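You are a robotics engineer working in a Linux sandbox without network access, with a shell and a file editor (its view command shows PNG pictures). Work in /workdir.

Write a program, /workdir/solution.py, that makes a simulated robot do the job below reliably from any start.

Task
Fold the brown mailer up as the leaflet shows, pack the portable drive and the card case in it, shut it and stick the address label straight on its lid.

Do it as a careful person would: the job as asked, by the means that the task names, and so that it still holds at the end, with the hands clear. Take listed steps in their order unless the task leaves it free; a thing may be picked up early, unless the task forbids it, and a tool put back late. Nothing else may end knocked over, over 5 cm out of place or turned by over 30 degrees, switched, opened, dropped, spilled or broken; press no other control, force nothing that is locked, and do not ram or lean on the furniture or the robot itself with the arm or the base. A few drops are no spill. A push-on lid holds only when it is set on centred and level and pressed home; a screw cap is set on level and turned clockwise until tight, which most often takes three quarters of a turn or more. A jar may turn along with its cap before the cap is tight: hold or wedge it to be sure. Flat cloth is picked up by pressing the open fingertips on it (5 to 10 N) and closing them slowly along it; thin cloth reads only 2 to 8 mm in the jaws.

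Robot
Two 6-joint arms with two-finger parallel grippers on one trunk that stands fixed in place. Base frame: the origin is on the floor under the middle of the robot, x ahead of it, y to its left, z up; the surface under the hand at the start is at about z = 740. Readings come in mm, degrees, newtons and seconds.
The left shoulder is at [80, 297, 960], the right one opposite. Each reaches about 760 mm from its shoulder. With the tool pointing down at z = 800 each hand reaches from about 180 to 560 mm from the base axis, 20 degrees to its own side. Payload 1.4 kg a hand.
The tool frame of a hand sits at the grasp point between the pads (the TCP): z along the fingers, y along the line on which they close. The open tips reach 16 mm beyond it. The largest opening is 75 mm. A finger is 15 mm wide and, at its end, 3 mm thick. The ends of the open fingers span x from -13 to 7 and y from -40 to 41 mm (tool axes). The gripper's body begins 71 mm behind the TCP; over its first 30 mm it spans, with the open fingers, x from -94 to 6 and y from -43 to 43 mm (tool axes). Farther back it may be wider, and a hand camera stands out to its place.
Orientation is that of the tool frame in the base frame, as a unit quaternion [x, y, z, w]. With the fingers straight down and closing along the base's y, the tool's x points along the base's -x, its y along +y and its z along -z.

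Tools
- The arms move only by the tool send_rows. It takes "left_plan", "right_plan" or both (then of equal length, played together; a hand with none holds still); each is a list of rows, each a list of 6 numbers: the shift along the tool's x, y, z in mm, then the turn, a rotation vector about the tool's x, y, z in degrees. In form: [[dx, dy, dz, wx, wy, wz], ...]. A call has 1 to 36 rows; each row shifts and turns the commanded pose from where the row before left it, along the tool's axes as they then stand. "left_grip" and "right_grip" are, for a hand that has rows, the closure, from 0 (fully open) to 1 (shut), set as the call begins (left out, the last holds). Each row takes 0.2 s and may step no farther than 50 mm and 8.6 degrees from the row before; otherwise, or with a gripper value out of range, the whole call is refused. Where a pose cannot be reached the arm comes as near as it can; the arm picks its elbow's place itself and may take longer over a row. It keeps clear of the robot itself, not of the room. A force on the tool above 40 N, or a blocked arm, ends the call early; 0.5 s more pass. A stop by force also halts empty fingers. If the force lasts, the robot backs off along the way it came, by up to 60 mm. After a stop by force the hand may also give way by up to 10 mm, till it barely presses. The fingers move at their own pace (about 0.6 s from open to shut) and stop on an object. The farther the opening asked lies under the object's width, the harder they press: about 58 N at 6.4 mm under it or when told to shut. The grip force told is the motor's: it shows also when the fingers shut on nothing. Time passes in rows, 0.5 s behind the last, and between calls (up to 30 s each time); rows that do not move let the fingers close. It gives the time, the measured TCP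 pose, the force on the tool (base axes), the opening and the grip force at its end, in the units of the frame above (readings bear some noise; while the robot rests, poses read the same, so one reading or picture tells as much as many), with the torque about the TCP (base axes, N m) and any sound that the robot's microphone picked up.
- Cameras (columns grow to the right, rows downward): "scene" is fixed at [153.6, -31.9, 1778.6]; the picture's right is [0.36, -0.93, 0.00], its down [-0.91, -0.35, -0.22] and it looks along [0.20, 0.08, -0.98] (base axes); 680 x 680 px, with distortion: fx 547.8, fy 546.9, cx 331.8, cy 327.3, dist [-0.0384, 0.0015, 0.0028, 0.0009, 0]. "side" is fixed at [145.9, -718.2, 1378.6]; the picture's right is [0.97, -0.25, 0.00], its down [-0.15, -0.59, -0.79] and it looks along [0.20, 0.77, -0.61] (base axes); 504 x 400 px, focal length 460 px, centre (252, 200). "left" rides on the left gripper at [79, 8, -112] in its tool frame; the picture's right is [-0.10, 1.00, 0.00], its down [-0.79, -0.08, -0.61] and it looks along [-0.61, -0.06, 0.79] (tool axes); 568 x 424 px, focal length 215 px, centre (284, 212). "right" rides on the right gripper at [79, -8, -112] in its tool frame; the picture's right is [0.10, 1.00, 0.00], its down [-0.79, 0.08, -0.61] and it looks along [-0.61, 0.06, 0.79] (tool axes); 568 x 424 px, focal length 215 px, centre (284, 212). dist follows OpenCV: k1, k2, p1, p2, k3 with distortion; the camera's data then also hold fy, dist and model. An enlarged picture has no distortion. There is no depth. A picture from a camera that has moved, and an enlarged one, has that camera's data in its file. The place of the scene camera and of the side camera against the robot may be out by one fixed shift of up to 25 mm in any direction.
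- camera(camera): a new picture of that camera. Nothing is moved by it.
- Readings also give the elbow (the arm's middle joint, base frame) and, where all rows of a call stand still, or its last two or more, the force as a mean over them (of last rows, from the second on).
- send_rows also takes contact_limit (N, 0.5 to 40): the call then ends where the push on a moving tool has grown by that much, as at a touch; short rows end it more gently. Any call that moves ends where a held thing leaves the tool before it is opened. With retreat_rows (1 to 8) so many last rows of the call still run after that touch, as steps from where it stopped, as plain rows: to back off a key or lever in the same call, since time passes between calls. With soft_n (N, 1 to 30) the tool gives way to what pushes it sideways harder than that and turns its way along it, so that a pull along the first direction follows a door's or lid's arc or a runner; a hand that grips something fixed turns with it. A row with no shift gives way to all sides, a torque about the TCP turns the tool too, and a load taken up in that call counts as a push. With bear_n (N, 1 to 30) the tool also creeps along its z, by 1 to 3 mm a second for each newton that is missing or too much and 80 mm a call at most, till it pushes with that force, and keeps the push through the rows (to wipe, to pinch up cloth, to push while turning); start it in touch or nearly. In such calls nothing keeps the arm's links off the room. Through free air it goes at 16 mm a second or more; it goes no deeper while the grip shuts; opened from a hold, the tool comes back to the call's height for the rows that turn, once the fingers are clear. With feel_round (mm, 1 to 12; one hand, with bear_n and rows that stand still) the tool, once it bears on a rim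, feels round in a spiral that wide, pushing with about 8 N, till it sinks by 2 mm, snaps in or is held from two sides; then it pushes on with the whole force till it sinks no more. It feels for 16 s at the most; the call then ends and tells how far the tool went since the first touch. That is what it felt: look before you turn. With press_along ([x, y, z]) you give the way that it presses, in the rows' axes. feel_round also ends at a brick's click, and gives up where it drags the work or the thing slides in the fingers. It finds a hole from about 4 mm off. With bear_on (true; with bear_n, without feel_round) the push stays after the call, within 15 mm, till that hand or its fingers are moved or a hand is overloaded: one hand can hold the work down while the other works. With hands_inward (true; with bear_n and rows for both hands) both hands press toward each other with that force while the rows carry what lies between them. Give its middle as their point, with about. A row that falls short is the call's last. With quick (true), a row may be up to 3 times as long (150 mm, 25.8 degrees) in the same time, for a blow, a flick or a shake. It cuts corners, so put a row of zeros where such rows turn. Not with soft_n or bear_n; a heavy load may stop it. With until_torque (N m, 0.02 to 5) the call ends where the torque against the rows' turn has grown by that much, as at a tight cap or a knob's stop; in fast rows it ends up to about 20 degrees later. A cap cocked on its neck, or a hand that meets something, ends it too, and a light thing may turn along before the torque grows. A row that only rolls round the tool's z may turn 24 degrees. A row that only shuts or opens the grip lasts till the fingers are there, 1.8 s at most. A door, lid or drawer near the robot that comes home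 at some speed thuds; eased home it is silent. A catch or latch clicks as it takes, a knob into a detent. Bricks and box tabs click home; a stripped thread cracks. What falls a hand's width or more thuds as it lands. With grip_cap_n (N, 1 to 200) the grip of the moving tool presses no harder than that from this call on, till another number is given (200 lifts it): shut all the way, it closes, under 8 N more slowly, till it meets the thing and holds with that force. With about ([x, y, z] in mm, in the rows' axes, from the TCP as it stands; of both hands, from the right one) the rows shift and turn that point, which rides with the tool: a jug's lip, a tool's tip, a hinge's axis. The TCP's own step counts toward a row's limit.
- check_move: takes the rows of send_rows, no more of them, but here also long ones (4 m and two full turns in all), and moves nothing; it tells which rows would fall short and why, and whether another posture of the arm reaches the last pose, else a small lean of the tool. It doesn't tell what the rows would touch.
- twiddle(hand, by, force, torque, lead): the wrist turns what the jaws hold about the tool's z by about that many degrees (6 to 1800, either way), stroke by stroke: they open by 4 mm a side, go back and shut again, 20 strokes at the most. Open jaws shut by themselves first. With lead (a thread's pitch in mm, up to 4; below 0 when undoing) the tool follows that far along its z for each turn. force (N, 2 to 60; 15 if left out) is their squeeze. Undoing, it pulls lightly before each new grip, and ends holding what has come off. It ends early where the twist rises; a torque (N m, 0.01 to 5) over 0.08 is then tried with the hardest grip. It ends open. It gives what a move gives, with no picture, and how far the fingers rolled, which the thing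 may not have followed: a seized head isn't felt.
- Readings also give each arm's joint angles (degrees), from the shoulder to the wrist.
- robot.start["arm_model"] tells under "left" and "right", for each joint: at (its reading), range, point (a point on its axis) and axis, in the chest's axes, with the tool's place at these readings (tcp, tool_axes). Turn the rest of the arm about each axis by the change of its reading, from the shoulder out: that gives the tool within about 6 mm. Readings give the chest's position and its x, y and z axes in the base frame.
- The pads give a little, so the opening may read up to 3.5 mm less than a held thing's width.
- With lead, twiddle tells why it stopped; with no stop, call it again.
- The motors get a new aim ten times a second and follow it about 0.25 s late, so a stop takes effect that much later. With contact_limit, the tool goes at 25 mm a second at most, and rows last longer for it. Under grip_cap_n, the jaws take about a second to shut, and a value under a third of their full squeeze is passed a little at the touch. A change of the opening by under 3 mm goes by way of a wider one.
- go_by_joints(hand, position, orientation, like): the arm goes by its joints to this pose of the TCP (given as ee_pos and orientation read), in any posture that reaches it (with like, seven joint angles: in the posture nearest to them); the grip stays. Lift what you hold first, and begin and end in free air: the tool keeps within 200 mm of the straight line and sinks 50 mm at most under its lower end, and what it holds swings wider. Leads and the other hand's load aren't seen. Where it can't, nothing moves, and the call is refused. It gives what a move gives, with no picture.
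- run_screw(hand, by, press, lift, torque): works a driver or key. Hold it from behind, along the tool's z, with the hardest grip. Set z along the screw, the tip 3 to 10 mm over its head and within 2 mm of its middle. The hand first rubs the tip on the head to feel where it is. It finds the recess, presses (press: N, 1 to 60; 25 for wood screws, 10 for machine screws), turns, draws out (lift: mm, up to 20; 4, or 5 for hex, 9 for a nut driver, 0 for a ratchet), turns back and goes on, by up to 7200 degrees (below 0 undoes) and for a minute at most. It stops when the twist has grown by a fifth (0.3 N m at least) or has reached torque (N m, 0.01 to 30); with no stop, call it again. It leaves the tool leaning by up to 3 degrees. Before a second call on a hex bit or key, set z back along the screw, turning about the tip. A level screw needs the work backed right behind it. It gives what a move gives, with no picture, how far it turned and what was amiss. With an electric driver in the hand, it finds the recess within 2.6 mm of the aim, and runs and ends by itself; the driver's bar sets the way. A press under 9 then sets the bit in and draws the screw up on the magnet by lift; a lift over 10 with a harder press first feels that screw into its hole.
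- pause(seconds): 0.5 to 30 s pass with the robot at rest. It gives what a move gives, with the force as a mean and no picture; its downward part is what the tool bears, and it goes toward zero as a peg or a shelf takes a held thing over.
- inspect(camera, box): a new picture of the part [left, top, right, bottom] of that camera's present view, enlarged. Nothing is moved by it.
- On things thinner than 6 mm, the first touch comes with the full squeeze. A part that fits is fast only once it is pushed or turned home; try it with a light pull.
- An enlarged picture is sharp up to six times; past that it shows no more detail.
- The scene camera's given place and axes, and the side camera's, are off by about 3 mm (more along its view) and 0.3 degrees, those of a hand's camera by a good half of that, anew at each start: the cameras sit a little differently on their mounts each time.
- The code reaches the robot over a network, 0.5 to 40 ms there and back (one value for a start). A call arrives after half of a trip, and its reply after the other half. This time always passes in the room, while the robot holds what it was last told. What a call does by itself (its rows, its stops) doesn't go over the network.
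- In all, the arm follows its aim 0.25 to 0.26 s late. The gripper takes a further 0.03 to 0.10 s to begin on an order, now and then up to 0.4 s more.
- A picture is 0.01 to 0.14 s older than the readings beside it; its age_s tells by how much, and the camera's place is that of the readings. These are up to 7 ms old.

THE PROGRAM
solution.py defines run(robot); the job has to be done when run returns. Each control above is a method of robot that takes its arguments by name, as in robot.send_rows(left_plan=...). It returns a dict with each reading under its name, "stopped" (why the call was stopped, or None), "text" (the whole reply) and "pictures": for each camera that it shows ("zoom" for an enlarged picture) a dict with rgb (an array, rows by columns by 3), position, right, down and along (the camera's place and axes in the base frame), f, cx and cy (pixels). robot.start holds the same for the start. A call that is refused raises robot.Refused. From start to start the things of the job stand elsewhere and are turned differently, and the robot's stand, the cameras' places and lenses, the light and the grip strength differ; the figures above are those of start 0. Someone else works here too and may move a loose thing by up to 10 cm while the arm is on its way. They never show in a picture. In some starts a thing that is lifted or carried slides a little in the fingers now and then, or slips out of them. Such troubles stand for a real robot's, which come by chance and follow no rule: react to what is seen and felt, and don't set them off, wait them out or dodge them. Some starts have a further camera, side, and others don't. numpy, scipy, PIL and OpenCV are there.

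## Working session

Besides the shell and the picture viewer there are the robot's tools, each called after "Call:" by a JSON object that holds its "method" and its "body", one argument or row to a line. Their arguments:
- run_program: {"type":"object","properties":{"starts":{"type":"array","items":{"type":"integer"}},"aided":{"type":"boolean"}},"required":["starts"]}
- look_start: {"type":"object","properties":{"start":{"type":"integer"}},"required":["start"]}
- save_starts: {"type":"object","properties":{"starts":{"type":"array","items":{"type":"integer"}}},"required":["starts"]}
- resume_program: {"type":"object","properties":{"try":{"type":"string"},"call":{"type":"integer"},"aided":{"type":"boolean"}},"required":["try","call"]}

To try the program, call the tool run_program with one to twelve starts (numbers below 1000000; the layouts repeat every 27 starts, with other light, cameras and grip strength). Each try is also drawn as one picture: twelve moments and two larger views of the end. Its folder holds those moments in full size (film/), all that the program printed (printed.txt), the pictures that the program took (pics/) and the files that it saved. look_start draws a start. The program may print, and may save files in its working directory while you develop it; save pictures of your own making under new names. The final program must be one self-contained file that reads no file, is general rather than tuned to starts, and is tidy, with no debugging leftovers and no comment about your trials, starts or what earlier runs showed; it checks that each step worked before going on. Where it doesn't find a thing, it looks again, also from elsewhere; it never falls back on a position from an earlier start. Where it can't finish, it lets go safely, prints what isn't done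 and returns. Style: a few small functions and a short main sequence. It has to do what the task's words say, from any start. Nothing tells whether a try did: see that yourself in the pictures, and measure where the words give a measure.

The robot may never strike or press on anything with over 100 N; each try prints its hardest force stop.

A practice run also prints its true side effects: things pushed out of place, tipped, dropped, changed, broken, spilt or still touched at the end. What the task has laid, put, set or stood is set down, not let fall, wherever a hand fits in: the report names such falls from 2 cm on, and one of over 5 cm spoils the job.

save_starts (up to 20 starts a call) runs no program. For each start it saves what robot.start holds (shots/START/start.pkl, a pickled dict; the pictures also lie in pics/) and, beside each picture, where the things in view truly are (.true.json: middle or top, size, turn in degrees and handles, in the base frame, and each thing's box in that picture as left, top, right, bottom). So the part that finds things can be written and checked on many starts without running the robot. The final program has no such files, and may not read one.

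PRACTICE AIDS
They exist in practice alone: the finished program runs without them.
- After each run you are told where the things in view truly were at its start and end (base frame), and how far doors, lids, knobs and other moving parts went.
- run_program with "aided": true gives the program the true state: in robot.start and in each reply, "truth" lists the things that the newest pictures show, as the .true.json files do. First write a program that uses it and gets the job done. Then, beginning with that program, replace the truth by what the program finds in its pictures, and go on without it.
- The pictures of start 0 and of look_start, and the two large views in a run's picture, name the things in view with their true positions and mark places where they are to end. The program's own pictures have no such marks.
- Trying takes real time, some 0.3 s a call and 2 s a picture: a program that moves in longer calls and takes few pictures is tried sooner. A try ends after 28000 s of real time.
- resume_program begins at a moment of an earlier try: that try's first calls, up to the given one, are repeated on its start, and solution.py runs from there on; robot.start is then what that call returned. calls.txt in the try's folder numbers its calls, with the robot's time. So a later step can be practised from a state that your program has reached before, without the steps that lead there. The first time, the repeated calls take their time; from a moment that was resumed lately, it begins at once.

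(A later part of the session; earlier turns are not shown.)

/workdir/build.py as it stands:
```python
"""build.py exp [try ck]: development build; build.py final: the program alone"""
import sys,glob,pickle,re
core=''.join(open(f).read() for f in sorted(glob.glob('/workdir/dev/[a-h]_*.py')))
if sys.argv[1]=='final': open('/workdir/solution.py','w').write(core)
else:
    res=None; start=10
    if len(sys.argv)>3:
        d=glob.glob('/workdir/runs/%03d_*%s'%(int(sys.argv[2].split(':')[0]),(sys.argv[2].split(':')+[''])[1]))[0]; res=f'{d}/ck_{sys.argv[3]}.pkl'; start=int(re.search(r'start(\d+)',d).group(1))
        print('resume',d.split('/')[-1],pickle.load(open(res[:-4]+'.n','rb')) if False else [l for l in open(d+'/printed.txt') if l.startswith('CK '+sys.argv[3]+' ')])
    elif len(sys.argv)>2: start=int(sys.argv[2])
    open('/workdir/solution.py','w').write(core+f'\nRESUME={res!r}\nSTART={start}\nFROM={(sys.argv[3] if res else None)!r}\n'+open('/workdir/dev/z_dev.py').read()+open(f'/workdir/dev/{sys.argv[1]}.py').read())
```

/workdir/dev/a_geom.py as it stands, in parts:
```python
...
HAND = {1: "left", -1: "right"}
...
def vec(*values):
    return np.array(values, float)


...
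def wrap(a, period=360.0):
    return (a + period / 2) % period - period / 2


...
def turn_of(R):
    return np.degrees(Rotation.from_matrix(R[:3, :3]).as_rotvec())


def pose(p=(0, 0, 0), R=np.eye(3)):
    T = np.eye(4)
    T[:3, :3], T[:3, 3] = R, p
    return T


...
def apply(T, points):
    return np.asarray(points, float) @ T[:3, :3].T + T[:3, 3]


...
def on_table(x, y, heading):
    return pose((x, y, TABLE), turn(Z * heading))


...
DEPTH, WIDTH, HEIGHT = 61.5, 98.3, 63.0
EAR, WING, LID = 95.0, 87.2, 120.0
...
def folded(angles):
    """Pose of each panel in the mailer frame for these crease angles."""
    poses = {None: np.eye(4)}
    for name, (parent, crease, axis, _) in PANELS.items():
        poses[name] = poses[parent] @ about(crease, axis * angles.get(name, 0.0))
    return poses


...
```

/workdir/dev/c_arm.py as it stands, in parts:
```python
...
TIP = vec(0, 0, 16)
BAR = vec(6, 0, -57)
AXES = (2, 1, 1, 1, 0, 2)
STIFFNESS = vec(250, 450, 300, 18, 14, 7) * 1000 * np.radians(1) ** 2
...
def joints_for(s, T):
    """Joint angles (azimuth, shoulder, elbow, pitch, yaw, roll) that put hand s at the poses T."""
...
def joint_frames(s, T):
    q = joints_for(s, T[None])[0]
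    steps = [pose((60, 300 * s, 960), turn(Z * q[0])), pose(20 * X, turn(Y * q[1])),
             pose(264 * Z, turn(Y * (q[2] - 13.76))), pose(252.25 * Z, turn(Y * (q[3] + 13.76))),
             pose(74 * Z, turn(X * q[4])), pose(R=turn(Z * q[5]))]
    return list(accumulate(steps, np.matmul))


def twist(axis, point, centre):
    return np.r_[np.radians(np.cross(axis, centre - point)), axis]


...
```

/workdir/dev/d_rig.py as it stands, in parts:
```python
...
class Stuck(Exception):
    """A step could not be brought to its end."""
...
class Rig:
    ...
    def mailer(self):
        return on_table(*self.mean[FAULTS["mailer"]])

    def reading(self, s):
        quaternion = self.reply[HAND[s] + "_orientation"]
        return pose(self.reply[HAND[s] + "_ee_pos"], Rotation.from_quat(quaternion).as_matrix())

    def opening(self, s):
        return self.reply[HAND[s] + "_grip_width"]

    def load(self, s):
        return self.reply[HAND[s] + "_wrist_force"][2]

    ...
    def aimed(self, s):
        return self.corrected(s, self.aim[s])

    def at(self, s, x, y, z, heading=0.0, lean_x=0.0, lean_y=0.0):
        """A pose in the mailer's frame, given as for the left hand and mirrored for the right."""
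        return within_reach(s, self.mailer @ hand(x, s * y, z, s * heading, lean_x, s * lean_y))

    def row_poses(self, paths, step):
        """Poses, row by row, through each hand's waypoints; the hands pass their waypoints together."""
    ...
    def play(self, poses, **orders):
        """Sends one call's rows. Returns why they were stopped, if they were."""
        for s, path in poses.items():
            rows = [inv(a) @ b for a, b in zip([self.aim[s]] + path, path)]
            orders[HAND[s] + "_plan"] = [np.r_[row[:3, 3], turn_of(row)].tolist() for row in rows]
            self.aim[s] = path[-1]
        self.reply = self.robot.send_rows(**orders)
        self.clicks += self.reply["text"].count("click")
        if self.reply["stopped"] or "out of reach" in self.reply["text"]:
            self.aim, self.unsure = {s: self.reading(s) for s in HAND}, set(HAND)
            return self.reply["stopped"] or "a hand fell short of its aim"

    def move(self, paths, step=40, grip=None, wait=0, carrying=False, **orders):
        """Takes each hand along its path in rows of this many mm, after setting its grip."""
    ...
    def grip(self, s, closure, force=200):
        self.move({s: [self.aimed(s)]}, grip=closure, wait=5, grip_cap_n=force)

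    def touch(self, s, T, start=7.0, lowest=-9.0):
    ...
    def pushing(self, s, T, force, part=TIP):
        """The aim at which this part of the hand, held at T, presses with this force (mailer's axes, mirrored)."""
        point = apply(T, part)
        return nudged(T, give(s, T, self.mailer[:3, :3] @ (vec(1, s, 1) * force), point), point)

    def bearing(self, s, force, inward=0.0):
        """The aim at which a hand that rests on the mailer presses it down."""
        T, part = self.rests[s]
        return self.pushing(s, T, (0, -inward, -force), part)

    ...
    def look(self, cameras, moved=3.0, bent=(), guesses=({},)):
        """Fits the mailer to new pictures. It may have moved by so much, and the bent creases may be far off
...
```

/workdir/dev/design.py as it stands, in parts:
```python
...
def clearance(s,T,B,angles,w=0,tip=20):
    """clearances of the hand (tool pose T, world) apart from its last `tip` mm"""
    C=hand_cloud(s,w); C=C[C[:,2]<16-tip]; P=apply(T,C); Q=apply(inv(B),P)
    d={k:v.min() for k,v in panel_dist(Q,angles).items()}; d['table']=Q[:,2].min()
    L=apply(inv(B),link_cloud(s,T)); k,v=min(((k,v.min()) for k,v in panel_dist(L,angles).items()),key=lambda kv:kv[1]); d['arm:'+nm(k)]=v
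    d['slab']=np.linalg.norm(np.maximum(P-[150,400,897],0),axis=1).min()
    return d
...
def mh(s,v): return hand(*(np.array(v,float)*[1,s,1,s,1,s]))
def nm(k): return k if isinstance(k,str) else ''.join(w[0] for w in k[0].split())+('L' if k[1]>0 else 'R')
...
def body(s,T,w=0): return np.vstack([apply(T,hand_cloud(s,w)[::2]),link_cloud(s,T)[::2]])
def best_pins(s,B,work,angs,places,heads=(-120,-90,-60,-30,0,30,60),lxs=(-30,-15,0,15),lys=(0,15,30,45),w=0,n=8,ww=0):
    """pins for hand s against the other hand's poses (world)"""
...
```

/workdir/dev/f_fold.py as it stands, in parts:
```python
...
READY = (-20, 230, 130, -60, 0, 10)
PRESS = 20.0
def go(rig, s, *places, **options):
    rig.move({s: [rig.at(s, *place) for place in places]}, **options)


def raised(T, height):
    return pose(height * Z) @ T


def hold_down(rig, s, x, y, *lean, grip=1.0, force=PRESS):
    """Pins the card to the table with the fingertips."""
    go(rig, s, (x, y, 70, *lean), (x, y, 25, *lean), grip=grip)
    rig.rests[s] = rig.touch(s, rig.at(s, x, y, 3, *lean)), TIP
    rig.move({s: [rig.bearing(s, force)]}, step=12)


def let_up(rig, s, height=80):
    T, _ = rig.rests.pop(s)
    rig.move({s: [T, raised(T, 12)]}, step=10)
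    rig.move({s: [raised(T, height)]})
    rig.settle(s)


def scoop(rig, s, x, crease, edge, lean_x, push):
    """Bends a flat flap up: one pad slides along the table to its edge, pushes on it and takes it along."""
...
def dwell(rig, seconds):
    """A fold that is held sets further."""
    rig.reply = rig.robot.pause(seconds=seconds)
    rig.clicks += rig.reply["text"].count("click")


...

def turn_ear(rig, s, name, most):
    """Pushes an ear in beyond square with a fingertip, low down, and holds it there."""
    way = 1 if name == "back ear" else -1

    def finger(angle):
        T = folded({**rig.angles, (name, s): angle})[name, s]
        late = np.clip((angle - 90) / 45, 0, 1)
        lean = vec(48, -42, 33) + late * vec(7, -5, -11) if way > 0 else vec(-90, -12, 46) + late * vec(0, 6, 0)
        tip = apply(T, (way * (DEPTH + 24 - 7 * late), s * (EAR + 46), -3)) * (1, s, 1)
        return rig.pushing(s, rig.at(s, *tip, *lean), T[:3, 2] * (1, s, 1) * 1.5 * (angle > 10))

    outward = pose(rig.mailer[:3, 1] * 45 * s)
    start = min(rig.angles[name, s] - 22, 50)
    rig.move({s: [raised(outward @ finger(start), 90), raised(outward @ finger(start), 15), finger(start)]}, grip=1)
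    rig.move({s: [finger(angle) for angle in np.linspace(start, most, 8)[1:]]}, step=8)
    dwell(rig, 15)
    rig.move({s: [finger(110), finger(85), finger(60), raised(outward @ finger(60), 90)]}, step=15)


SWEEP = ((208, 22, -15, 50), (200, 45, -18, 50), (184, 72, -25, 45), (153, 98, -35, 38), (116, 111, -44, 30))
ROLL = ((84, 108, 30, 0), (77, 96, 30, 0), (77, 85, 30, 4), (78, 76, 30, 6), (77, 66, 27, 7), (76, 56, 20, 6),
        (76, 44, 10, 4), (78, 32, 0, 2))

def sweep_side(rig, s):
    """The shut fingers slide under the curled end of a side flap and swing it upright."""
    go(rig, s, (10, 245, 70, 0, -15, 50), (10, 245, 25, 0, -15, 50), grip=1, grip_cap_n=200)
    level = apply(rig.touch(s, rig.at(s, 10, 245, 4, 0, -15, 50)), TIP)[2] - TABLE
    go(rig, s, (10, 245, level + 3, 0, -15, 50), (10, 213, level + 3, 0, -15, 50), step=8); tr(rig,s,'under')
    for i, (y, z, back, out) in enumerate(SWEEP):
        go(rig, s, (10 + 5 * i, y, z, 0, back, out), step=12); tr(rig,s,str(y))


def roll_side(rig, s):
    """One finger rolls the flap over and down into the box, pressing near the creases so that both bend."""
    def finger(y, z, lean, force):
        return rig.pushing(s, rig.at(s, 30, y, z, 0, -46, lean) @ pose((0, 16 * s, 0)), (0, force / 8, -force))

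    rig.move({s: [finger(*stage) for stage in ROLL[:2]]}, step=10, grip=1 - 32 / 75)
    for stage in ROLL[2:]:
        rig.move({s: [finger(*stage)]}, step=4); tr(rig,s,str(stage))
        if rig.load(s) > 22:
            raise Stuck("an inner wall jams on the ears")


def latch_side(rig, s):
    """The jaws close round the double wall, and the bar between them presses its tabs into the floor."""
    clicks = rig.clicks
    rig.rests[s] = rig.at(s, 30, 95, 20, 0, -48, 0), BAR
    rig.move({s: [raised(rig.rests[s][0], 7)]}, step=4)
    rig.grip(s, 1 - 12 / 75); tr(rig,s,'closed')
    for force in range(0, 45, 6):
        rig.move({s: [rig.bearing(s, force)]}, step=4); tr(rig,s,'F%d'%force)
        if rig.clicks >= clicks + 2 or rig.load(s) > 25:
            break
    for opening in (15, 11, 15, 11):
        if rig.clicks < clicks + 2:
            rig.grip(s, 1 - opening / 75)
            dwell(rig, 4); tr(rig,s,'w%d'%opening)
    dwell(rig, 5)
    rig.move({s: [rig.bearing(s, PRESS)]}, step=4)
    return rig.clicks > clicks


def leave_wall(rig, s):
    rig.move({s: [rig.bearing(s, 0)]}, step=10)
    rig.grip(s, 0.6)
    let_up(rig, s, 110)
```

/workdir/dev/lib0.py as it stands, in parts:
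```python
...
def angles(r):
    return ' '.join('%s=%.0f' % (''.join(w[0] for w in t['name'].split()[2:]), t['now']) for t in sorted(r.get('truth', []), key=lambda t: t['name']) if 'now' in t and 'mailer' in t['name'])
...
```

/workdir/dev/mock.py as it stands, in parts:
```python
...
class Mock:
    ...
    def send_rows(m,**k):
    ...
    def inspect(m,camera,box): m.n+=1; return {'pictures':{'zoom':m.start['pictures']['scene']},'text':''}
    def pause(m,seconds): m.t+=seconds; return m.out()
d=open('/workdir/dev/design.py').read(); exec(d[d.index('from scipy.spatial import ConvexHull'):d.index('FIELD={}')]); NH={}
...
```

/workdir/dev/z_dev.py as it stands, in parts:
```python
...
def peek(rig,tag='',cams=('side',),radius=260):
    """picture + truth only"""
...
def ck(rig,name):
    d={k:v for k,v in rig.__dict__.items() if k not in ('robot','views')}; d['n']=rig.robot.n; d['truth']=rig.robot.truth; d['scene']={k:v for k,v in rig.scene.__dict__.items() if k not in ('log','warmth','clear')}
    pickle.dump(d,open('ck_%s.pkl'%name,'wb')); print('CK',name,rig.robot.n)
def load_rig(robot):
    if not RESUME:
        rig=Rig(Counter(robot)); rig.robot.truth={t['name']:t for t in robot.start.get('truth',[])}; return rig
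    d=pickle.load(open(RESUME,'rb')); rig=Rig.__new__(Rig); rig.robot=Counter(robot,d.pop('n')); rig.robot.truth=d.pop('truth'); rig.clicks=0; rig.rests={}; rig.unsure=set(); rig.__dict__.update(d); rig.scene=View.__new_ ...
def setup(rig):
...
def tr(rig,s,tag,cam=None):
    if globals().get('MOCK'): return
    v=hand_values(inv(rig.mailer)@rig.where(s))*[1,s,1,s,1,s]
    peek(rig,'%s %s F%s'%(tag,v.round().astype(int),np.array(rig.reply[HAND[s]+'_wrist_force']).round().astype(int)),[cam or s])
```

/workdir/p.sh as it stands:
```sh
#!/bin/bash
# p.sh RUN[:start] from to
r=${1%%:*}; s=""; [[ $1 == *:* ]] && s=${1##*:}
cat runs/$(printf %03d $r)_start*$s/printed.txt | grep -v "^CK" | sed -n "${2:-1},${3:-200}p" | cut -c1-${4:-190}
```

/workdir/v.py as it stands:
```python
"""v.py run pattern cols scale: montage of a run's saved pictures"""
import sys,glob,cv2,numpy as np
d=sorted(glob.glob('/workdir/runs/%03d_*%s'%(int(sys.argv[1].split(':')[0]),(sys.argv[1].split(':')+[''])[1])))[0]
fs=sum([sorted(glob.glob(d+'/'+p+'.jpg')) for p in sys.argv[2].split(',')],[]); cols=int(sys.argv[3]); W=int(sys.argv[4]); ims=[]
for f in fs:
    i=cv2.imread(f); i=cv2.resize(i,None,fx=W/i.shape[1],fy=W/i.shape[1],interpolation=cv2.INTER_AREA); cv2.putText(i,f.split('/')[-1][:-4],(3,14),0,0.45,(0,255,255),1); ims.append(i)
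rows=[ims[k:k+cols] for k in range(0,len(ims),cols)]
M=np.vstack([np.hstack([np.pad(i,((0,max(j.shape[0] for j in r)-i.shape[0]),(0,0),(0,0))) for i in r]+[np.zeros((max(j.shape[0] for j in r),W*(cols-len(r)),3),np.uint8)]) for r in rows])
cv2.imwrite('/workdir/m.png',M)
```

View /workdir/m.png

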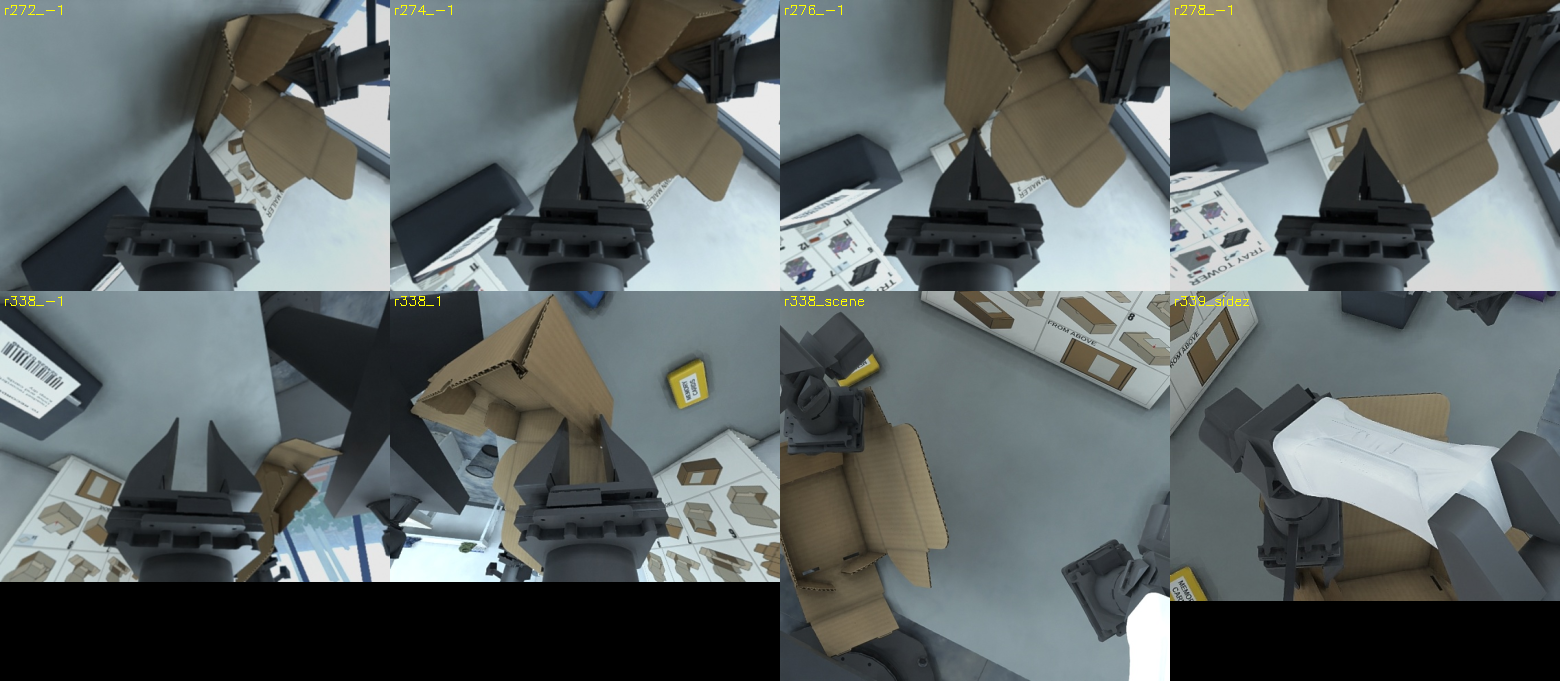

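```bash
cd /workdir; cat > t.py <<'E'
exec(open('dev/design.py').read())
import pickle
np.set_printoptions(precision=2,suppress=True,linewidth=200)
A=[];Bq=[];D=[]
for f in sorted(glob.glob('runs/04[1-9]*/ck_*.pkl')+glob.glob('runs/05*/ck_*.pkl')):
    d=pickle.load(open(f,'rb')); r=d['reply']
    for s,h in HAND.items():
        T=pose(r[h+'_ee_pos'],Rotation.from_quat(r[h+'_orientation']).as_matrix()); C=d['aim'][s]
        dq=wrap(joints_for(s,C[None])[0]-joints_for(s,T[None])[0])
        J=np.array([twist(F[:3,a],F[:3,3],T[:3,3]) for F,a in zip(joint_frames(s,T),AXES)])
        tau=-(J[:,:3]@r[h+'_wrist_force']+np.radians(J[:,3:])@r[h+'_wrist_torque']*1000)
        A.append(tau);Bq.append(dq);D.append((J,C[:3,3]-T[:3,3],f,s))
A=np.array(A);Bq=np.array(Bq); print(len(A))
c=np.array([np.median((Bq[:,j]/A[:,j])[np.abs(A[:,j])>np.percentile(np.abs(A[:,j]),75)]) for j in range(6)])
print('K',1/c/1000/np.radians(1)**2); print('rms dq',Bq.std(0),'res',(Bq-A*c).std(0),'mean',(Bq-A*c).mean(0))
for K in (1/c,STIFFNESS):
  E=np.array([((t/K)@J)[:3]-l for t,(J,l,f,s) in zip(A,D)]); L=np.array([l for _,l,_,_ in D]); big=np.linalg.norm(L,axis=1)>8
  print('free',np.abs(L[~big]).mean(0),np.abs(E[~big]).mean(0),'loaded',np.abs(L[big]).mean(0),np.abs(E[big]).mean(0))
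E
python3 t.py
```

```text
70
K [296.96 336.65 445.82  12.12  12.94   9.94]
rms dq [0.16 0.58 0.49 2.94 2.39 0.82] res [0.15 0.21 0.36 1.25 0.58 0.41] mean [ 0.13  0.04 -0.11  0.2   0.06 -0.04]
free [1.07 0.76 1.06] [4.23 2.34 1.84] loaded [17.94 16.38 16.88] [3.03 1.57 1.84]
free [1.07 0.76 1.06] [3.22 1.89 1.62] loaded [17.94 16.38 16.88] [5.63 2.86 1.88]
```

```bash
cd /workdir; cat dev/x2.py | cut -c1-220 | head -24; cat > t.py <<'E'
exec(open('dev/design.py').read())
s=-1
for x0,y0 in ((410,-58),(400,60)):
  B=on_table(x0,y0,0)
  work=[B@mh(s,(30,y,z,0,-46,l))@pose((0,s*16,0)) for y,z,l,f in ROLL]+[B@mh(s,(30,95,20,0,-48,-3))]
  ang={'front':84,'back':84,'lid':7,**{(n,k):a for k in (1,-1) for n,a in (('front ear',85),('back ear',85))}}
  best_pins(1,B,work,[ang],[(u,v,3) for u in (0,15) for v in (20,30,40)],heads=(0,),lxs=(-35,-25),lys=(12,20,28),ww=32,n=5)
E
python3 t.py
```

```text
def hold(rig,s,u,v,a=-60,lx=-10,ly=25,F=22):
    go(rig,s,(u,v,50,a,lx,ly),grip=1); T=rig.touch(s,rig.at(s,u,v,3,a,lx,ly)); rig.move({s:[rig.pushing(s,T,(0,0,-F))]},step=10); return T
def leave(rig,s,T): rig.move({s:[T,pose(50*Z)@T]},step=20)
def scoop(rig,s,H,edge,inward,L,a,lean,finger,push,heights,keys):
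    edge=vec(*edge,0); inward=vec(*inward,0)
    def P(out,h): return rig.at(s,*(edge+(L-np.sqrt(L*L-min(max(h-2,0),L)**2)*(h<70)-L*(h>=70)-out)*inward+h*Z),a,*lean)@pose((0,-15*finger*s,0))
    rig.move({s:[P(5,90),P(5,20)]},grip=0.6); h0=(rig.touch(s,P(5,2))-P(5,0))[2,3]
    rig.move({s:[rig.pushing(s,P(0,h0),push*inward-8*Z)],-s:[rig.pushing(-s,H,-0.5*push*inward*[1,-1,1]-22*Z)]},step=8)
    rig.move({s:[rig.pushing(s,P(0,h0+4),push*inward)]},step=1.5)
    for h in heights:
        rig.move({s:[rig.pushing(s,P(0,h0+h),push*inward+2*Z)]},step=3)
        if globals().get('MOCK'): continue
        R=rig.robot; R.camera(camera=HAND[s]); ta=true_angles(R.fresh); m=R.fresh.get('brown mailer'); R.fresh={}
        print(keys[0],'h',h,'%.1f'%(hand_values(rig.where(s)@pose((0,15*finger*s,0)))[2]-TABLE-h0),np.array(rig.reply[HAND[s]+'_wrist_force']),'%.0f'%rig.reply[HAND[-s]+'_wrist_force'][2],[ta.get(k) for k in keys],m and 
        if max(ta.get(k,0) for k in keys)<1: break
    rig.move({s:[P(0,h),P(12,h),P(12,h)+np.outer([0,0,1,0],[0,0,0,60])]},step=12); leave(rig,-s,H)
    rig.move({t:[rig.at(t,*READY)] for t in HAND}); rig.look(['scene',1,-1],bent=keys,guesses=({},{keys[0]:15}))
def run(robot):
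    rig=load_rig(robot)
    if not FROM: setup(rig); ck(rig,'cal')
    scoop(rig,1,hold(rig,-1,20,20,-60,10,32),(-123.7,30),(1,0),62,-90,(-15,12),-1,10,(7,11,16,22,30,42),['front'])
    scoop(rig,1,hold(rig,-1,180,20,-40,-28,20),(195,141),(0,-1),54,0,(-25,14),1,10,(7,11,16,22,30,38),[('wing',1),'lid','back'])
    scoop(rig,1,hold(rig,-1,-40,-20,-60,0,25),(-88,151.5),(0,-1),56,0,(0,14),1,9,(7,11,16,22,30,40),[('front ear',1),'front'])
(9, 9, 10, 'feL', 28, (0, 20, 3), 0, -35, 12)
(5, 5, 11, 'lid', 33, (15, 20, 3), 0, -35, 12)
(5, 5, 11, 'lid', 30, (15, 20, 3), 0, -35, 12)
(4, 4, 10, 'feL', 25, (0, 20, 3), 0, -35, 12)
```

```bash
cd /workdir; cat > t.py <<'E'
exec(open('dev/design.py').read())
s=1
ang={'front':84,'back':84,'lid':7,**{(n,k):a for k in (1,-1) for n,a in (('front ear',85),('back ear',85))}}
for pinv in ((0,45,3,0,-28,25),(0,30,3,0,-28,25),(10,30,3,0,-35,25),(0,25,3,0,-25,28),(0,35,3,-20,-25,25),(0,35,3,20,-25,20),(-10,15,3,0,-22,33)):
  out=[]
  for x0,y0 in ((410,-58),(400,20)):
    B=on_table(x0,y0,0); T=B@mh(-s,pinv)
    work=[B@mh(s,(30,y,z,0,-46,l))@pose((0,s*16,0)) for y,z,l,f in ROLL]+[B@mh(s,(30,95,20,0,-48,-3))]
    tree=cKDTree(body(-s,T,0)); out.append([round(tree.query(body(s,W,32))[0].min()) for W in work[3:]])
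  d=clearance(-s,T,B,ang,0,35); k=sorted(d,key=d.get)[:3]
  print(pinv,out,' '.join('%s %.0f'%(nm(n),d[n]) for n in k))
E
python3 t.py
```

```text
(0, 45, 3, 0, -28, 25) [[126, 119, 108, 91, 78, 72], [126, 119, 108, 91, 66, 58]] feR 2 beR 9 wR 11
(0, 30, 3, 0, -28, 25) [[112, 105, 94, 77, 62, 56], [112, 105, 94, 77, 49, 43]] feR 1 arm:flap 8 wR 11
(10, 30, 3, 0, -35, 25) [[112, 106, 94, 77, 55, 48], [112, 106, 94, 77, 47, 37]] feR 1 wR 13 lid 13
(0, 25, 3, 0, -25, 28) [[111, 104, 93, 76, 64, 61], [111, 104, 93, 76, 59, 54]] arm:flap 0 feR 3 lid 5
(0, 35, 3, -20, -25, 25) [[101, 98, 87, 69, 52, 46], [101, 98, 87, 69, 42, 38]] feR -1 arm:flap 2 wR 4
(0, 35, 3, 20, -25, 20) [[105, 100, 90, 74, 62, 59], [105, 100, 90, 74, 59, 53]] arm:flap -1 beR 1 feR 2
(-10, 15, 3, 0, -22, 33) [[108, 103, 92, 75, 63, 60], [108, 103, 92, 75, 63, 58]] arm:flap 3 feR 4 lid 10
```

```bash
cd /workdir; cat > t.py <<'E'
exec(open('dev/design.py').read())
s=1
ang={'front':84,'back':84,'lid':7,**{(n,k):a for k in (1,-1) for n,a in (('front ear',85),('back ear',85))}}
res=[]
Bs=[on_table(410,-58,0),on_table(400,20,0)]
W=[[cKDTree(body(s,w,32)) for w in [B@mh(s,(30,y,z,0,-46,l))@pose((0,s*16,0)) for y,z,l,f in ROLL[-1:]]+[B@mh(s,(30,95,20,0,-48,-3))]] for B in Bs]
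for u,v,lx,ly in product((0,10,20),(25,35,45),(-28,-34,-40),(5,10,15)):
  m=[];h=[]
  for B,w in zip(Bs,W):
    T=B@mh(-s,(u,v,3,0,lx,ly)); d=clearance(-s,T,B,ang,0,35); k=min(d,key=d.get); m.append((d[k],nm(k))); h.append(min(t.query(body(-s,T,0)[::2],distance_upper_bound=60)[0].min() for t in w))
  res.append((round(min(min(m)[0],min(h)/2)),(u,v,lx,ly),min(m)[1],round(min(m)[0]),round(min(min(h),60))))
for r in sorted(res,reverse=True)[:6]: print(r)
E
python3 t.py
```

```text
(6, (20, 45, -40, 10), 'feR', 6, 14)
(6, (20, 45, -40, 5), 'feR', 6, 14)
(6, (20, 25, -40, 10), 'feR', 8, 12)
(6, (10, 45, -34, 5), 'feR', 9, 12)
(6, (0, 45, -34, 5), 'feR', 9, 13)
(6, (0, 35, -34, 15), 'feR', 6, 16)
```

```bash
cd /workdir; sed -i 's/product((0,10,20),(25,35,45),(-28,-34,-40),(5,10,15))/product((-15,-5,5),(45,52,60),(-24,-28,-32),(0,5,10))/' t.py; python3 t.py
```

```text
(6, (-5, 52, -28, 5), 'feR', 7, 12)
(6, (-5, 45, -32, 5), 'feR', 11, 13)
(6, (-15, 52, -28, 5), 'feR', 7, 13)
(5, (5, 60, -32, 0), 'feR', 5, 9)
(5, (5, 52, -32, 5), 'feR', 5, 15)
(5, (5, 45, -32, 10), 'feR', 5, 23)
```

```bash
cd /workdir; python3 - <<'E'
p='dev/d_rig.py'; s=open(p).read()
s=s.replace('''        self.reply = self.robot.send_rows(**orders)
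        self.clicks += self.reply["text"].count("click")
        if self.reply["stopped"] or "out of reach" in self.reply["text"]:
            self.aim, self.unsure = {s: self.reading(s) for s in HAND}, set(HAND)
''','''        pressed = {s: self.reading(s) for s in HAND if self.load(s) > 10}
        self.reply = self.robot.send_rows(**orders)
        self.clicks += self.reply["text"].count("click")
        if self.reply["stopped"] or "out of reach" in self.reply["text"]:
            self.aim, self.unsure = {s: pressed.get(s, self.reading(s)) for s in HAND}, set(HAND)
''')
s=s.replace("turn_of(row)].tolist()","turn_of(row)].round(4).tolist()")
s=s.replace('''        self.move({s: [self.aimed(s)]}, grip=closure, wait=5, grip_cap_n=force)
''','''        aims = dict(self.aim)
        if self.play({s: [self.aim[s]] * 5}, grip_cap_n=force, **{HAND[s] + "_grip": float(closure)}):
            self.play(self.row_poses({s: [T] for s, T in aims.items()}, 12))
''')
open(p,'w').write(s)
p='dev/f_fold.py'; s=open(p).read()
a=s.index('def turn_ear'); b=s.index('SWEEP =')
s=s[:a]+'''def turn_ear(rig, s, name, most=135):
    """Pushes an ear in beyond square and holds it there. The fingertip sinks all the while, which keeps the wall up."""
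    way = 1 if name == "back ear" else -1

    def finger(angle, height):
        T = folded({**rig.angles, (name, s): angle})[name, s]
        late = np.clip((angle - 90) / 45, 0, 1)
        lean = vec(48, -42, 33) + late * vec(7, -5, -11) if way > 0 else vec(-90, -12, 46) + late * vec(0, 6, 0)
        tip = apply(T, (way * (DEPTH + height), s * (EAR + 46), -3)) * (1, s, 1)
        return rig.pushing(s, rig.at(s, *tip, *lean), T[:3, 2] * (1, s, 1) * 1.5 * (angle > 10))

    outward = pose(rig.mailer[:3, 1] * 45 * s)
    start = min(rig.angles[name, s] - 22, 50)
    T = finger(start, 30)
    rig.move({s: [raised(outward @ T, 90), raised(outward @ T, 15), T]}, grip=1, grip_cap_n=200)
    stages = np.linspace(start, most, 8)[1:]
    rig.move({s: [finger(angle, np.interp(angle, (60, most), (30, 17))) for angle in stages]}, step=8)
    dwell(rig, 25)
    rig.move({s: [finger(110, 15), finger(85, 14), finger(60, 14), raised(outward @ finger(60, 14), 100)]}, step=15)


'''+s[b:]
a=s.index('    rig.move({s: [finger(*stage) for stage in ROLL[:2]]}'); b=s.index('def leave_wall')
s=s[:a]+'''    rig.move({s: [finger(*stage) for stage in ROLL[:2]]}, step=10, grip=1 - 32 / 75)
    for stage in ROLL[2:]:
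        rig.move({s: [finger(*stage)]}, step=4); tr(rig,s,str(stage))
        if rig.load(s) > 22:
            raise Stuck("an inner wall jams on the ears")
        if stage == ROLL[3] and rig.rests[-s][1] is TIP:
            let_up(rig, -s, 110)
            go(rig, -s, READY)


def latch_side(rig, s):
    """The jaws close gently on the double wall, and the bar between them presses its tabs into the floor."""
    clicks = rig.clicks
    rig.rests[s] = rig.at(s, 30, 95, 20, 0, -48, -3), BAR
    rig.move({s: [raised(rig.rests[s][0], 6)]}, step=4)
    for _ in range(3):
        rig.grip(s, 1, force=7); tr(rig,s,'closed %.1f'%rig.opening(s))
        for force in range(6, 45, 5):
            rig.move({s: [rig.bearing(s, force)]}, step=4); tr(rig,s,'F%d %.1f'%(force,rig.opening(s)))
            if rig.clicks > clicks or rig.load(s) > 26:
                break
        dwell(rig, 4); tr(rig,s,'held')
        rig.grip(s, 1 - 13 / 75)
        dwell(rig, 8); tr(rig,s,'eased')
        if rig.clicks > clicks:
            rig.move({s: [rig.bearing(s, PRESS)]}, step=4)
            return
        rig.move({s: [raised(rig.rests[s][0], 4)]}, step=6)
    raise Stuck("an inner wall's tabs do not click home")


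'''+s[b:]
open(p,'w').write(s)
E
cat > dev/y5.py <<'E'
def side(rig,s):
    for ear in ('back ear','front ear'):
        if rig.angles[ear,s]<78: turn_ear(rig,s,ear); tr(rig,s,ear)
    go(rig,s,READY); rig.look([s,'scene'])
    for k in range(3):
        scoop(rig,s,0,165,228.3,-20,13); tr(rig,s,'scooped')
        if globals().get('MOCK') or rig.angles['top',s]+rig.angles['inner',s]>12: break
    else: raise Stuck('no scoop')
    sweep_side(rig,s); roll_side(rig,s); ck(rig,'rolled%d'%s); latch_side(rig,s); tr(rig,s,'end'); ck(rig,'latched%d'%s)
def run(robot):
    rig=load_rig(robot); s=1; peek(rig,'start',['scene'])
    go(rig,s,READY); go(rig,-s,(-30,150,130,0,-25,25))
    hold_down(rig,-s,-5,48,0,-30,5)
    side(rig,s); side(rig,-s)
    leave_wall(rig,-s); leave_wall(rig,s)
    for k in HAND: go(rig,k,READY)
    rig.look([1,-1,'scene'],moved=6,bent=['front','back'],guesses=({(n,k):90 for n in ('outer','top','inner','front ear','back ear') for k in HAND},)); ck(rig,'sides')
    peek(rig,'end',['sidez'])
E
sed -i "s/; tr(rig,s,'under')//; s/step=12); tr(rig,s,str(y))/step=12)/" dev/f_fold.py
sed -i "s/def pause(m,seconds): m.t+=seconds; return m.out()/def pause(m,seconds): m.t+=seconds; return dict(m.out(),text='click')/" dev/mock.py
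python3 build.py y5 58 ears; python3 dev/mock.py
```

```text
resume 058_start10 ['CK ears 149\n']
CK rolled1 179
  TXT 190 click
  TXT 192 click
CK latched1 193
CK rolled-1 215
  TXT 226 click
  TXT 228 click
CK latched-1 229
CK sides 239
mock ok: 154 s, 86 calls
```

Call:
{"method": "resume_program", "body": {
  "try": "058_start10",
  "call": 149,
  "aided": true
}}

```text
start 10: the program crashed; ended at 510 s after 142 calls; force stops 0; side effects: rp box right roll is still touched; rp box right inner is still touched; rp box left side is still touched; rp box left roll is still touched; picture: runs/065_start10/film.png
truly, at the start (base frame, mm): brown mailer middle [397.0, -44.0, 741.0], turned -90.0 degrees; portable drive middle [362.0, 283.0, 749.0], turned -15.0 degrees; brown mailer inside top [401.0, -44.0, 743.0], turned -90.0 degrees; card case middle [584.0, 210.0, 748.0], turned 147.0 degrees; address label middle [527.0, -394.0, 815.0], turned -88.0 degrees; brown mailer right front ear middle [304.0, -166.0, 741.0], turned to -0.0 degrees (shut 90.0, open 0.0); brown mailer front wall middle [304.0, -44.0, 741.0], turned to 0.0 degrees (shut 90.0, open 0.0); brown mailer right outer wall middle [396.0, -174.0, 741.0], turned to 0.0 degrees (shut 90.0, open 0.0); brown mailer right wall top middle [396.0, -209.0, 741.0], turned to 0.0 degrees (shut 90.0, open 0.0); brown mailer right inner wall middle [395.0, -243.0, 741.0], turned to 0.0 degrees (shut 90.0, open 0.0); brown mailer right back ear middle [488.0, -167.0, 741.0], turned to 0.0 degrees (shut 90.0, open 0.0); brown mailer back wall middle [490.0, -45.0, 741.0], turned to -0.0 degrees (shut 90.0, open 0.0); brown mailer left front ear middle [306.0, 79.0, 741.0],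 turned to -0.0 degrees (shut 90.0, open 0.0); brown mailer left outer wall middle [397.0, 86.0, 741.0], turned to 0.0 degrees (shut 90.0, open 0.0); brown mailer left wall top middle [397.0, 121.0, 741.0], turned to 0.0 degrees (shut 90.0, open 0.0); brown mailer right lid wing middle [581.0, -156.0, 741.0], turned to 0.0 degrees (shut 90.0, open 0.0)
truly, at the end (base frame, mm): brown mailer middle [415.0, -53.0, 741.0], turned -91.0 degrees; portable drive middle [362.0, 283.0, 749.0], turned -15.0 degrees; brown mailer inside top [419.0, -53.0, 743.0], turned -91.0 degrees; card case middle [584.0, 210.0, 748.0], turned 147.0 degrees; address label middle [527.0, -394.0, 815.0], turned -88.0 degrees; brown mailer left back ear middle [453.0, 42.0, 774.0], turned to 90.0 degrees (shut 90.0, open 0.0); brown mailer left inner wall middle [416.0, 39.0, 773.0], turned to 89.4 degrees (shut 90.0, open 0.0); brown mailer left outer wall middle [416.0, 46.0, 773.0], turned to 89.9 degrees (shut 90.0, open 0.0); brown mailer left wall top middle [416.0, 42.0, 804.0], turned to 90.5 degrees (shut 90.0, open 0.0); brown mailer right wall top middle [414.0, -148.0, 808.0], turned to 15.2 degrees (shut 90.0, open 0.0); brown mailer right lid wing middle [479.0, -164.0, 865.0], turned to 0.1 degrees (shut 90.0, open 0.0); brown mailer right inner wall middle [414.0, -127.0, 835.0], turned to 22.3 degrees (shut 90.0, open 0.0); brown mailer left front ear middle [379.0, 42.0, 774.0], turned to 90.0 degrees (shut 90.0, open 0.0); brown mailer right back ear middle [453.0, -139.0, 774.0], turned to 109.6 degrees (shut 90.0, open 0.0); brown mailer right outer wall middle [414.0, -150.0, 773.0], turned to 91.8 degrees (shut 90.0, open 0.0); brown mailer right front ear middle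 [376.0, -138.0, 774.0], turned to 108.9 degrees (shut 90.0, open 0.0)
truly, parts that move: brown mailer right front ear turns from 90 (shut) to 0 (open) degrees: -0 at the start, -0 to 109 on the way, 108.9 at the end; brown mailer front wall turns from 90 (shut) to 0 (open) degrees: 0 at the start, 0 to 84.6 on the way, 84.6 at the end; brown mailer right outer wall turns from 90 (shut) to 0 (open) degrees: 0 at the start, -0.1 to 91.8 on the way, 91.8 at the end; brown mailer right wall top turns from 90 (shut) to 0 (open) degrees: 0 at the start, -0.4 to 15.2 on the way, 15.2 at the end; brown mailer right inner wall turns from 90 (shut) to 0 (open) degrees: 0 at the start, 0 to 40.5 on the way, 22.3 at the end; brown mailer right back ear turns from 90 (shut) to 0 (open) degrees: 0 at the start, 0 to 109.6 on the way, 109.6 at the end; brown mailer back wall turns from 90 (shut) to 0 (open) degrees: -0 at the start, -0 to 84.7 on the way, 84.7 at the end; brown mailer left front ear turns from 90 (shut) to 0 (open) degrees: -0 at the start, -0 to 97.9 on the way, 90 at the end
L=66 iL=114
225 eased [ 26  94  12   0 -48  -3] F[ 0  1 25]  box 408 -59 -3 err -4 5 -0 tL=70 iL=107
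228 closed 9.5 [ 28  93  22   0 -48  -3] F[ 0  0 -1]  box 408 -59 -3 err -1 3 1 tL=68 iL=112
230 F6 9.6 [ 26  93  18   0 -48  -3] F[-1  1 11]  box 408 -59 -3 err 0 3 -0 
232 F11 9.6 [ 26  93  17   0 -48  -2] F[ 0  0 15]  box 408 -59 -3 err 0 3 -0 tL=70 iL=110
234 F16 9.6 [ 26  94  17   0 -48  -3] F[-1  0 13]  box 408 -59 -3 err 0 3 1 
236 F21 9.6 [ 25  94  15   0 -48  -3] F[-2  0 22]  box 408 -59 -3 err 0 3 1 tL=73
238 F26 9.9 [ 24  95  13   0 -48  -3] F[-4  2 26]  box 408 -59 -3 err 0 3 1 tL=77 iL=103
  TXT 239 heard: click, click
240 F31 10.0 [ 21  96  10   0 -47  -3] F[-3  2 28]  box 408 -59 -3 err 0 3 1 tL=80 iL=101
242 held [ 22  96  10   0 -47  -3] F[-2  1 27]  box 408 -59 -3 err 0 3 1 
245 eased [ 23  95  11   0 -48  -3] F[-1  0 24]  box 408 -59 -3 err 1 3 1 tL=90 iL=90
247 end [ 26  92  14   0 -48  -2] F[ 0 -1 14]  box 408 -59 -3 err 1 3 1 
CK latched1 247
250 look q0.89 box 405 -62 -4 err -2 0 0 front=84 back=84 lid=7 feL=90 beL=90 oL=90 tL=90 iL=90 feR=80/? beR=80/?
263 scooped [ -3 230  94   0 -20  14] F[ 2 -1 -1]  box 405 -62 -4 err -2 -3 0 iR=16
281 (77, 85, 30, 4) [ 35 100  75   1 -47  27] F[ 0 -4  4]  box 405 -62 -4 err -3 -3 0 feR=90 beR=90 oR=90 tR=13 iR=32
283 (78, 76, 30, 6) [ 40 108  66   1 -48  25] F[-1 -6  5]  box 405 -62 -4 err -3 -3 0 feR=100 beR=100 tR=6 iR=18
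285 (77, 66, 27, 7) [ 49 108  65   2 -51  22] F[-1 -7 11]  box 405 -62 -4 err -3 -3 0 feR=102 beR=102
287 (76, 56, 20, 6) [ 54 107  66   2 -53  15] F[-4 -9 15]  box 405 -62 -4 err -3 -4 -1 feR=108 beR=108
289 (76, 44, 10, 4) [ 59 104  67   4 -55   5] F[-7 -9 18]  box 405 -62 -4 err -6 -6 -2 tR=11
291 (78, 32, 0, 2) [ 65 100  68   5 -56  -4] F[-9 -9 23]  box 405 -62 -4 err -10 -9 -3 tR=15 iR=22
Traceback (most recent call last):
  File "solution.py", line 865, in run
    side(rig,s); side(rig,-s)
                 ~~~~^^^^^^^^
  File "solution.py", line 860, in side
    sweep_side(rig,s); roll_side(rig,s); ck(rig,'rolled%d'%s); latch_side(rig,s); tr(rig,s,'end'); ck(rig,'latched%d'%s)
                       ~~~~~~~~~^^^^^^^
  File "solution.py", line 735, in roll_side
    raise Stuck("an inner wall jams on the ears")
<run_path>.Stuck: an inner wall jams on the ears
```

```bash
cd /workdir; ./p.sh 65 1 22 | sed -E 's/box [-0-9 ]+err/err/' | cut -c1-130; python3 v.py 65 'r281*,r283*,r287*' 3 520
```

```text
150 start  err -2 -1 1 
163 look q0.84 err -2 -0 1 front=81 back=80 lid=7 feL=83 beL=82/? feR=80 beR=80
175 scooped [ -3 229  92   0 -20  14] F[-2  0  0]  err -2 -0 1 iL=15
192 (77, 85, 30, 4) [ 34  90  81   0 -47  30] F[0 1 4]  err -3 -0 1 feL=90 beL=90 oL=90 tL=15 iL=43
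194 (78, 76, 30, 6) [ 34  94  68   0 -47  29] F[-1  1  6]  err -3 -0 1 feL=96 beL=95 tL=35 iL=46
199 (77, 66, 27, 7) [ 33  93  59   0 -47  27] F[0 1 8]  err -3 -0 1 beL=97 tL=65
201 (76, 56, 20, 6) [ 34  89  54   0 -47  21] F[0 2 8]  err -3 -0 1 feL=98 iL=56
203 (76, 44, 10, 4) [ 32  87  45   0 -48  11] F[0 0 4]  err -3 -0 1 feL=92 beL=92 oL=90 iL=73
205 (78, 32, 0, 2) [ 30  88  35   1 -47   1] F[0 1 4]  err -3 -0 1 feL=89 beL=89 tL=62 iL=86
208 closed 20.5 [ 31  91  30   1 -49  -3] F[1 0 2]  err -3 1 1 tL=58 iL=107
210 F6 9.0 [ 31  94  22   1 -50  -3] F[0 1 6]  err -3 2 1 tL=60 iL=119
212 F11 8.9 [ 31  92  21   1 -49  -3] F[-2  1 10]  err -5 5 -0 
214 F16 9.0 [ 31  93  19   1 -49  -3] F[-1  1 10]  err -5 5 -0 
216 F21 8.9 [ 30  93  18   1 -49  -3] F[-1 -1 19]  err -5 5 -0 
218 F26 9.0 [ 29  94  16   1 -49  -3] F[-3  1 23]  err -5 5 -0 tL=63 iL=117
220 F31 9.0 [ 26  96  12   0 -48  -3] F[-2 -1 27]  err -5 5 -0 
222 held [ 26  96  12   0 -48  -3] F[-1  0 26]  err -5 5 -0 tL=66 iL=114
225 eased [ 26  94  12   0 -48  -3] F[ 0  1 25]  err -4 5 -0 tL=70 iL=107
228 closed 9.5 [ 28  93  22   0 -48  -3] F[ 0  0 -1]  err -1 3 1 tL=68 iL=112
230 F6 9.6 [ 26  93  18   0 -48  -3] F[-1  1 11]  err 0 3 -0 
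232 F11 9.6 [ 26  93  17   0 -48  -2] F[ 0  0 15]  err 0 3 -0 tL=70 iL=110
234 F16 9.6 [ 26  94  17   0 -48  -3] F[-1  0 13]  err 0 3 1 
```

View /workdir/m.png

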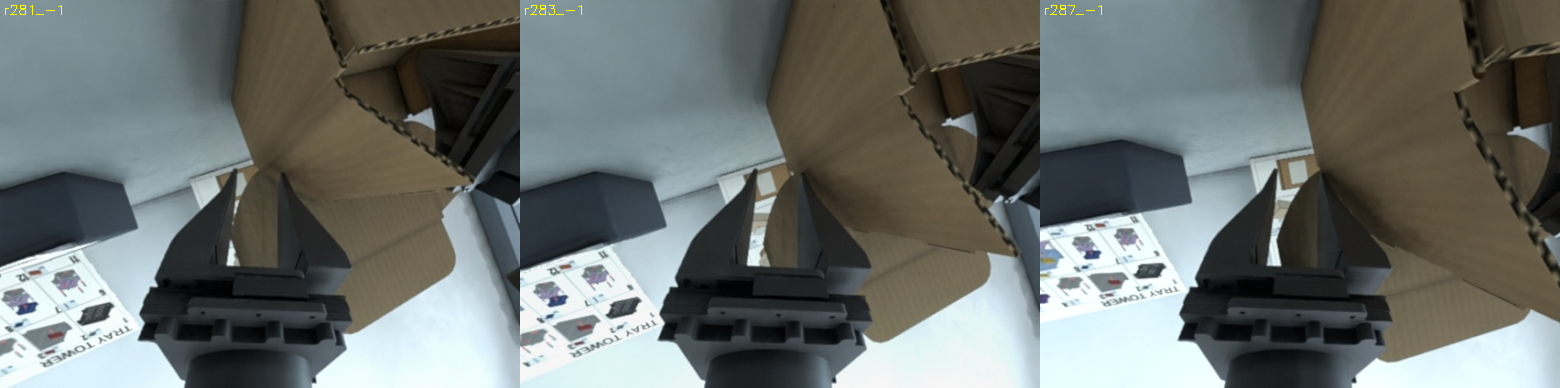

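```bash
cd /workdir; python3 - <<'E'
p='dev/f_fold.py'; s=open(p).read()
a=s.index('ROLL = ('); b=s.index('def sweep_side')
s=s[:a]+'''ROLL = ((88, 58, 28, 7), (90, 50, 20, 6), (92, 41, 10, 4), (95, 32, 0, 2))


'''+s[b:]
a=s.index('def roll_side'); b=s.index('def leave_wall')
s=s[:a]+'''def roll_side(rig, s):
    """One finger rolls the flap over and down into the box while the other backs the outer wall.
    It presses near the creases, so that both of them bend."""
    def jaws(y, z, lean, force):
        return rig.pushing(s, rig.at(s, 30, y, z, 0, -46, lean), -force * Z)

    rig.move({s: [jaws(104, 96, 30, 0), jaws(84, 79, 30, 1), jaws(87, 68, 30, 4)]}, step=7, grip=1 - 54 / 75); tr(rig,s,'over')
    rig.grip(s, 1 - 28 / 75); tr(rig,s,'narrowed')
    if rig.rests[-s][1] is TIP:
        let_up(rig, -s, 110)
        go(rig, -s, READY)
    for stage in ROLL:
        rig.move({s: [jaws(*stage)]}, step=4); tr(rig,s,str(stage))
        if rig.load(s) > 20:
            raise Stuck("an inner wall jams on the ears")


def latch_side(rig, s):
    """The bar between the jaws presses the double wall down; the jaws, loose and gently shut by turns,
    guide its tabs into the floor."""
    clicks = rig.clicks
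    rig.rests[s] = rig.at(s, 30, 95, 20, 0, -48, -3), BAR
    rig.grip(s, 1 - 13 / 75)
    for attempt in range(5):
        rig.move({s: [raised(rig.rests[s][0], 5)]}, step=4)
        if attempt:
            rig.grip(s, 1, force=7); tr(rig,s,'closed %.1f'%rig.opening(s))
        for force in range(12, 45, 5):
            rig.move({s: [rig.bearing(s, force)]}, step=4)
            if rig.load(s) > 25:
                break
        dwell(rig, 3); tr(rig,s,'held %d'%force)
        rig.grip(s, 1 - 13 / 75)
        dwell(rig, 6); tr(rig,s,'eased')
        if rig.clicks > clicks:
            return rig.move({s: [rig.bearing(s, PRESS + 4)]}, step=4)
    raise Stuck("an inner wall's tabs do not click home")


'''+s[b:]
open(p,'w').write(s)
p='dev/z_dev.py'; s=open(p).read(); s=s.replace("rig.__dict__.update(d);","rig.__dict__.update(d); rig.rests={k:(T,TIP if (p==TIP).all() else BAR) for k,(T,p) in rig.rests.items()};"); open(p,'w').write(s)
E
sed -i "s/    sweep_side(rig,s); roll_side(rig,s); ck(rig,'rolled%d'%s);/    sweep_side(rig,s); ck(rig,'swept%d'%s); roll_side(rig,s);/" dev/y5.py
python3 build.py y5 58 ears; python3 dev/mock.py | grep -v TXT
```

```text
resume 058_start10 ['CK ears 149\n']
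CK swept1 169
CK latched1 191
CK swept-1 206
CK latched-1 225
CK sides 235
mock ok: 146 s, 82 calls
```

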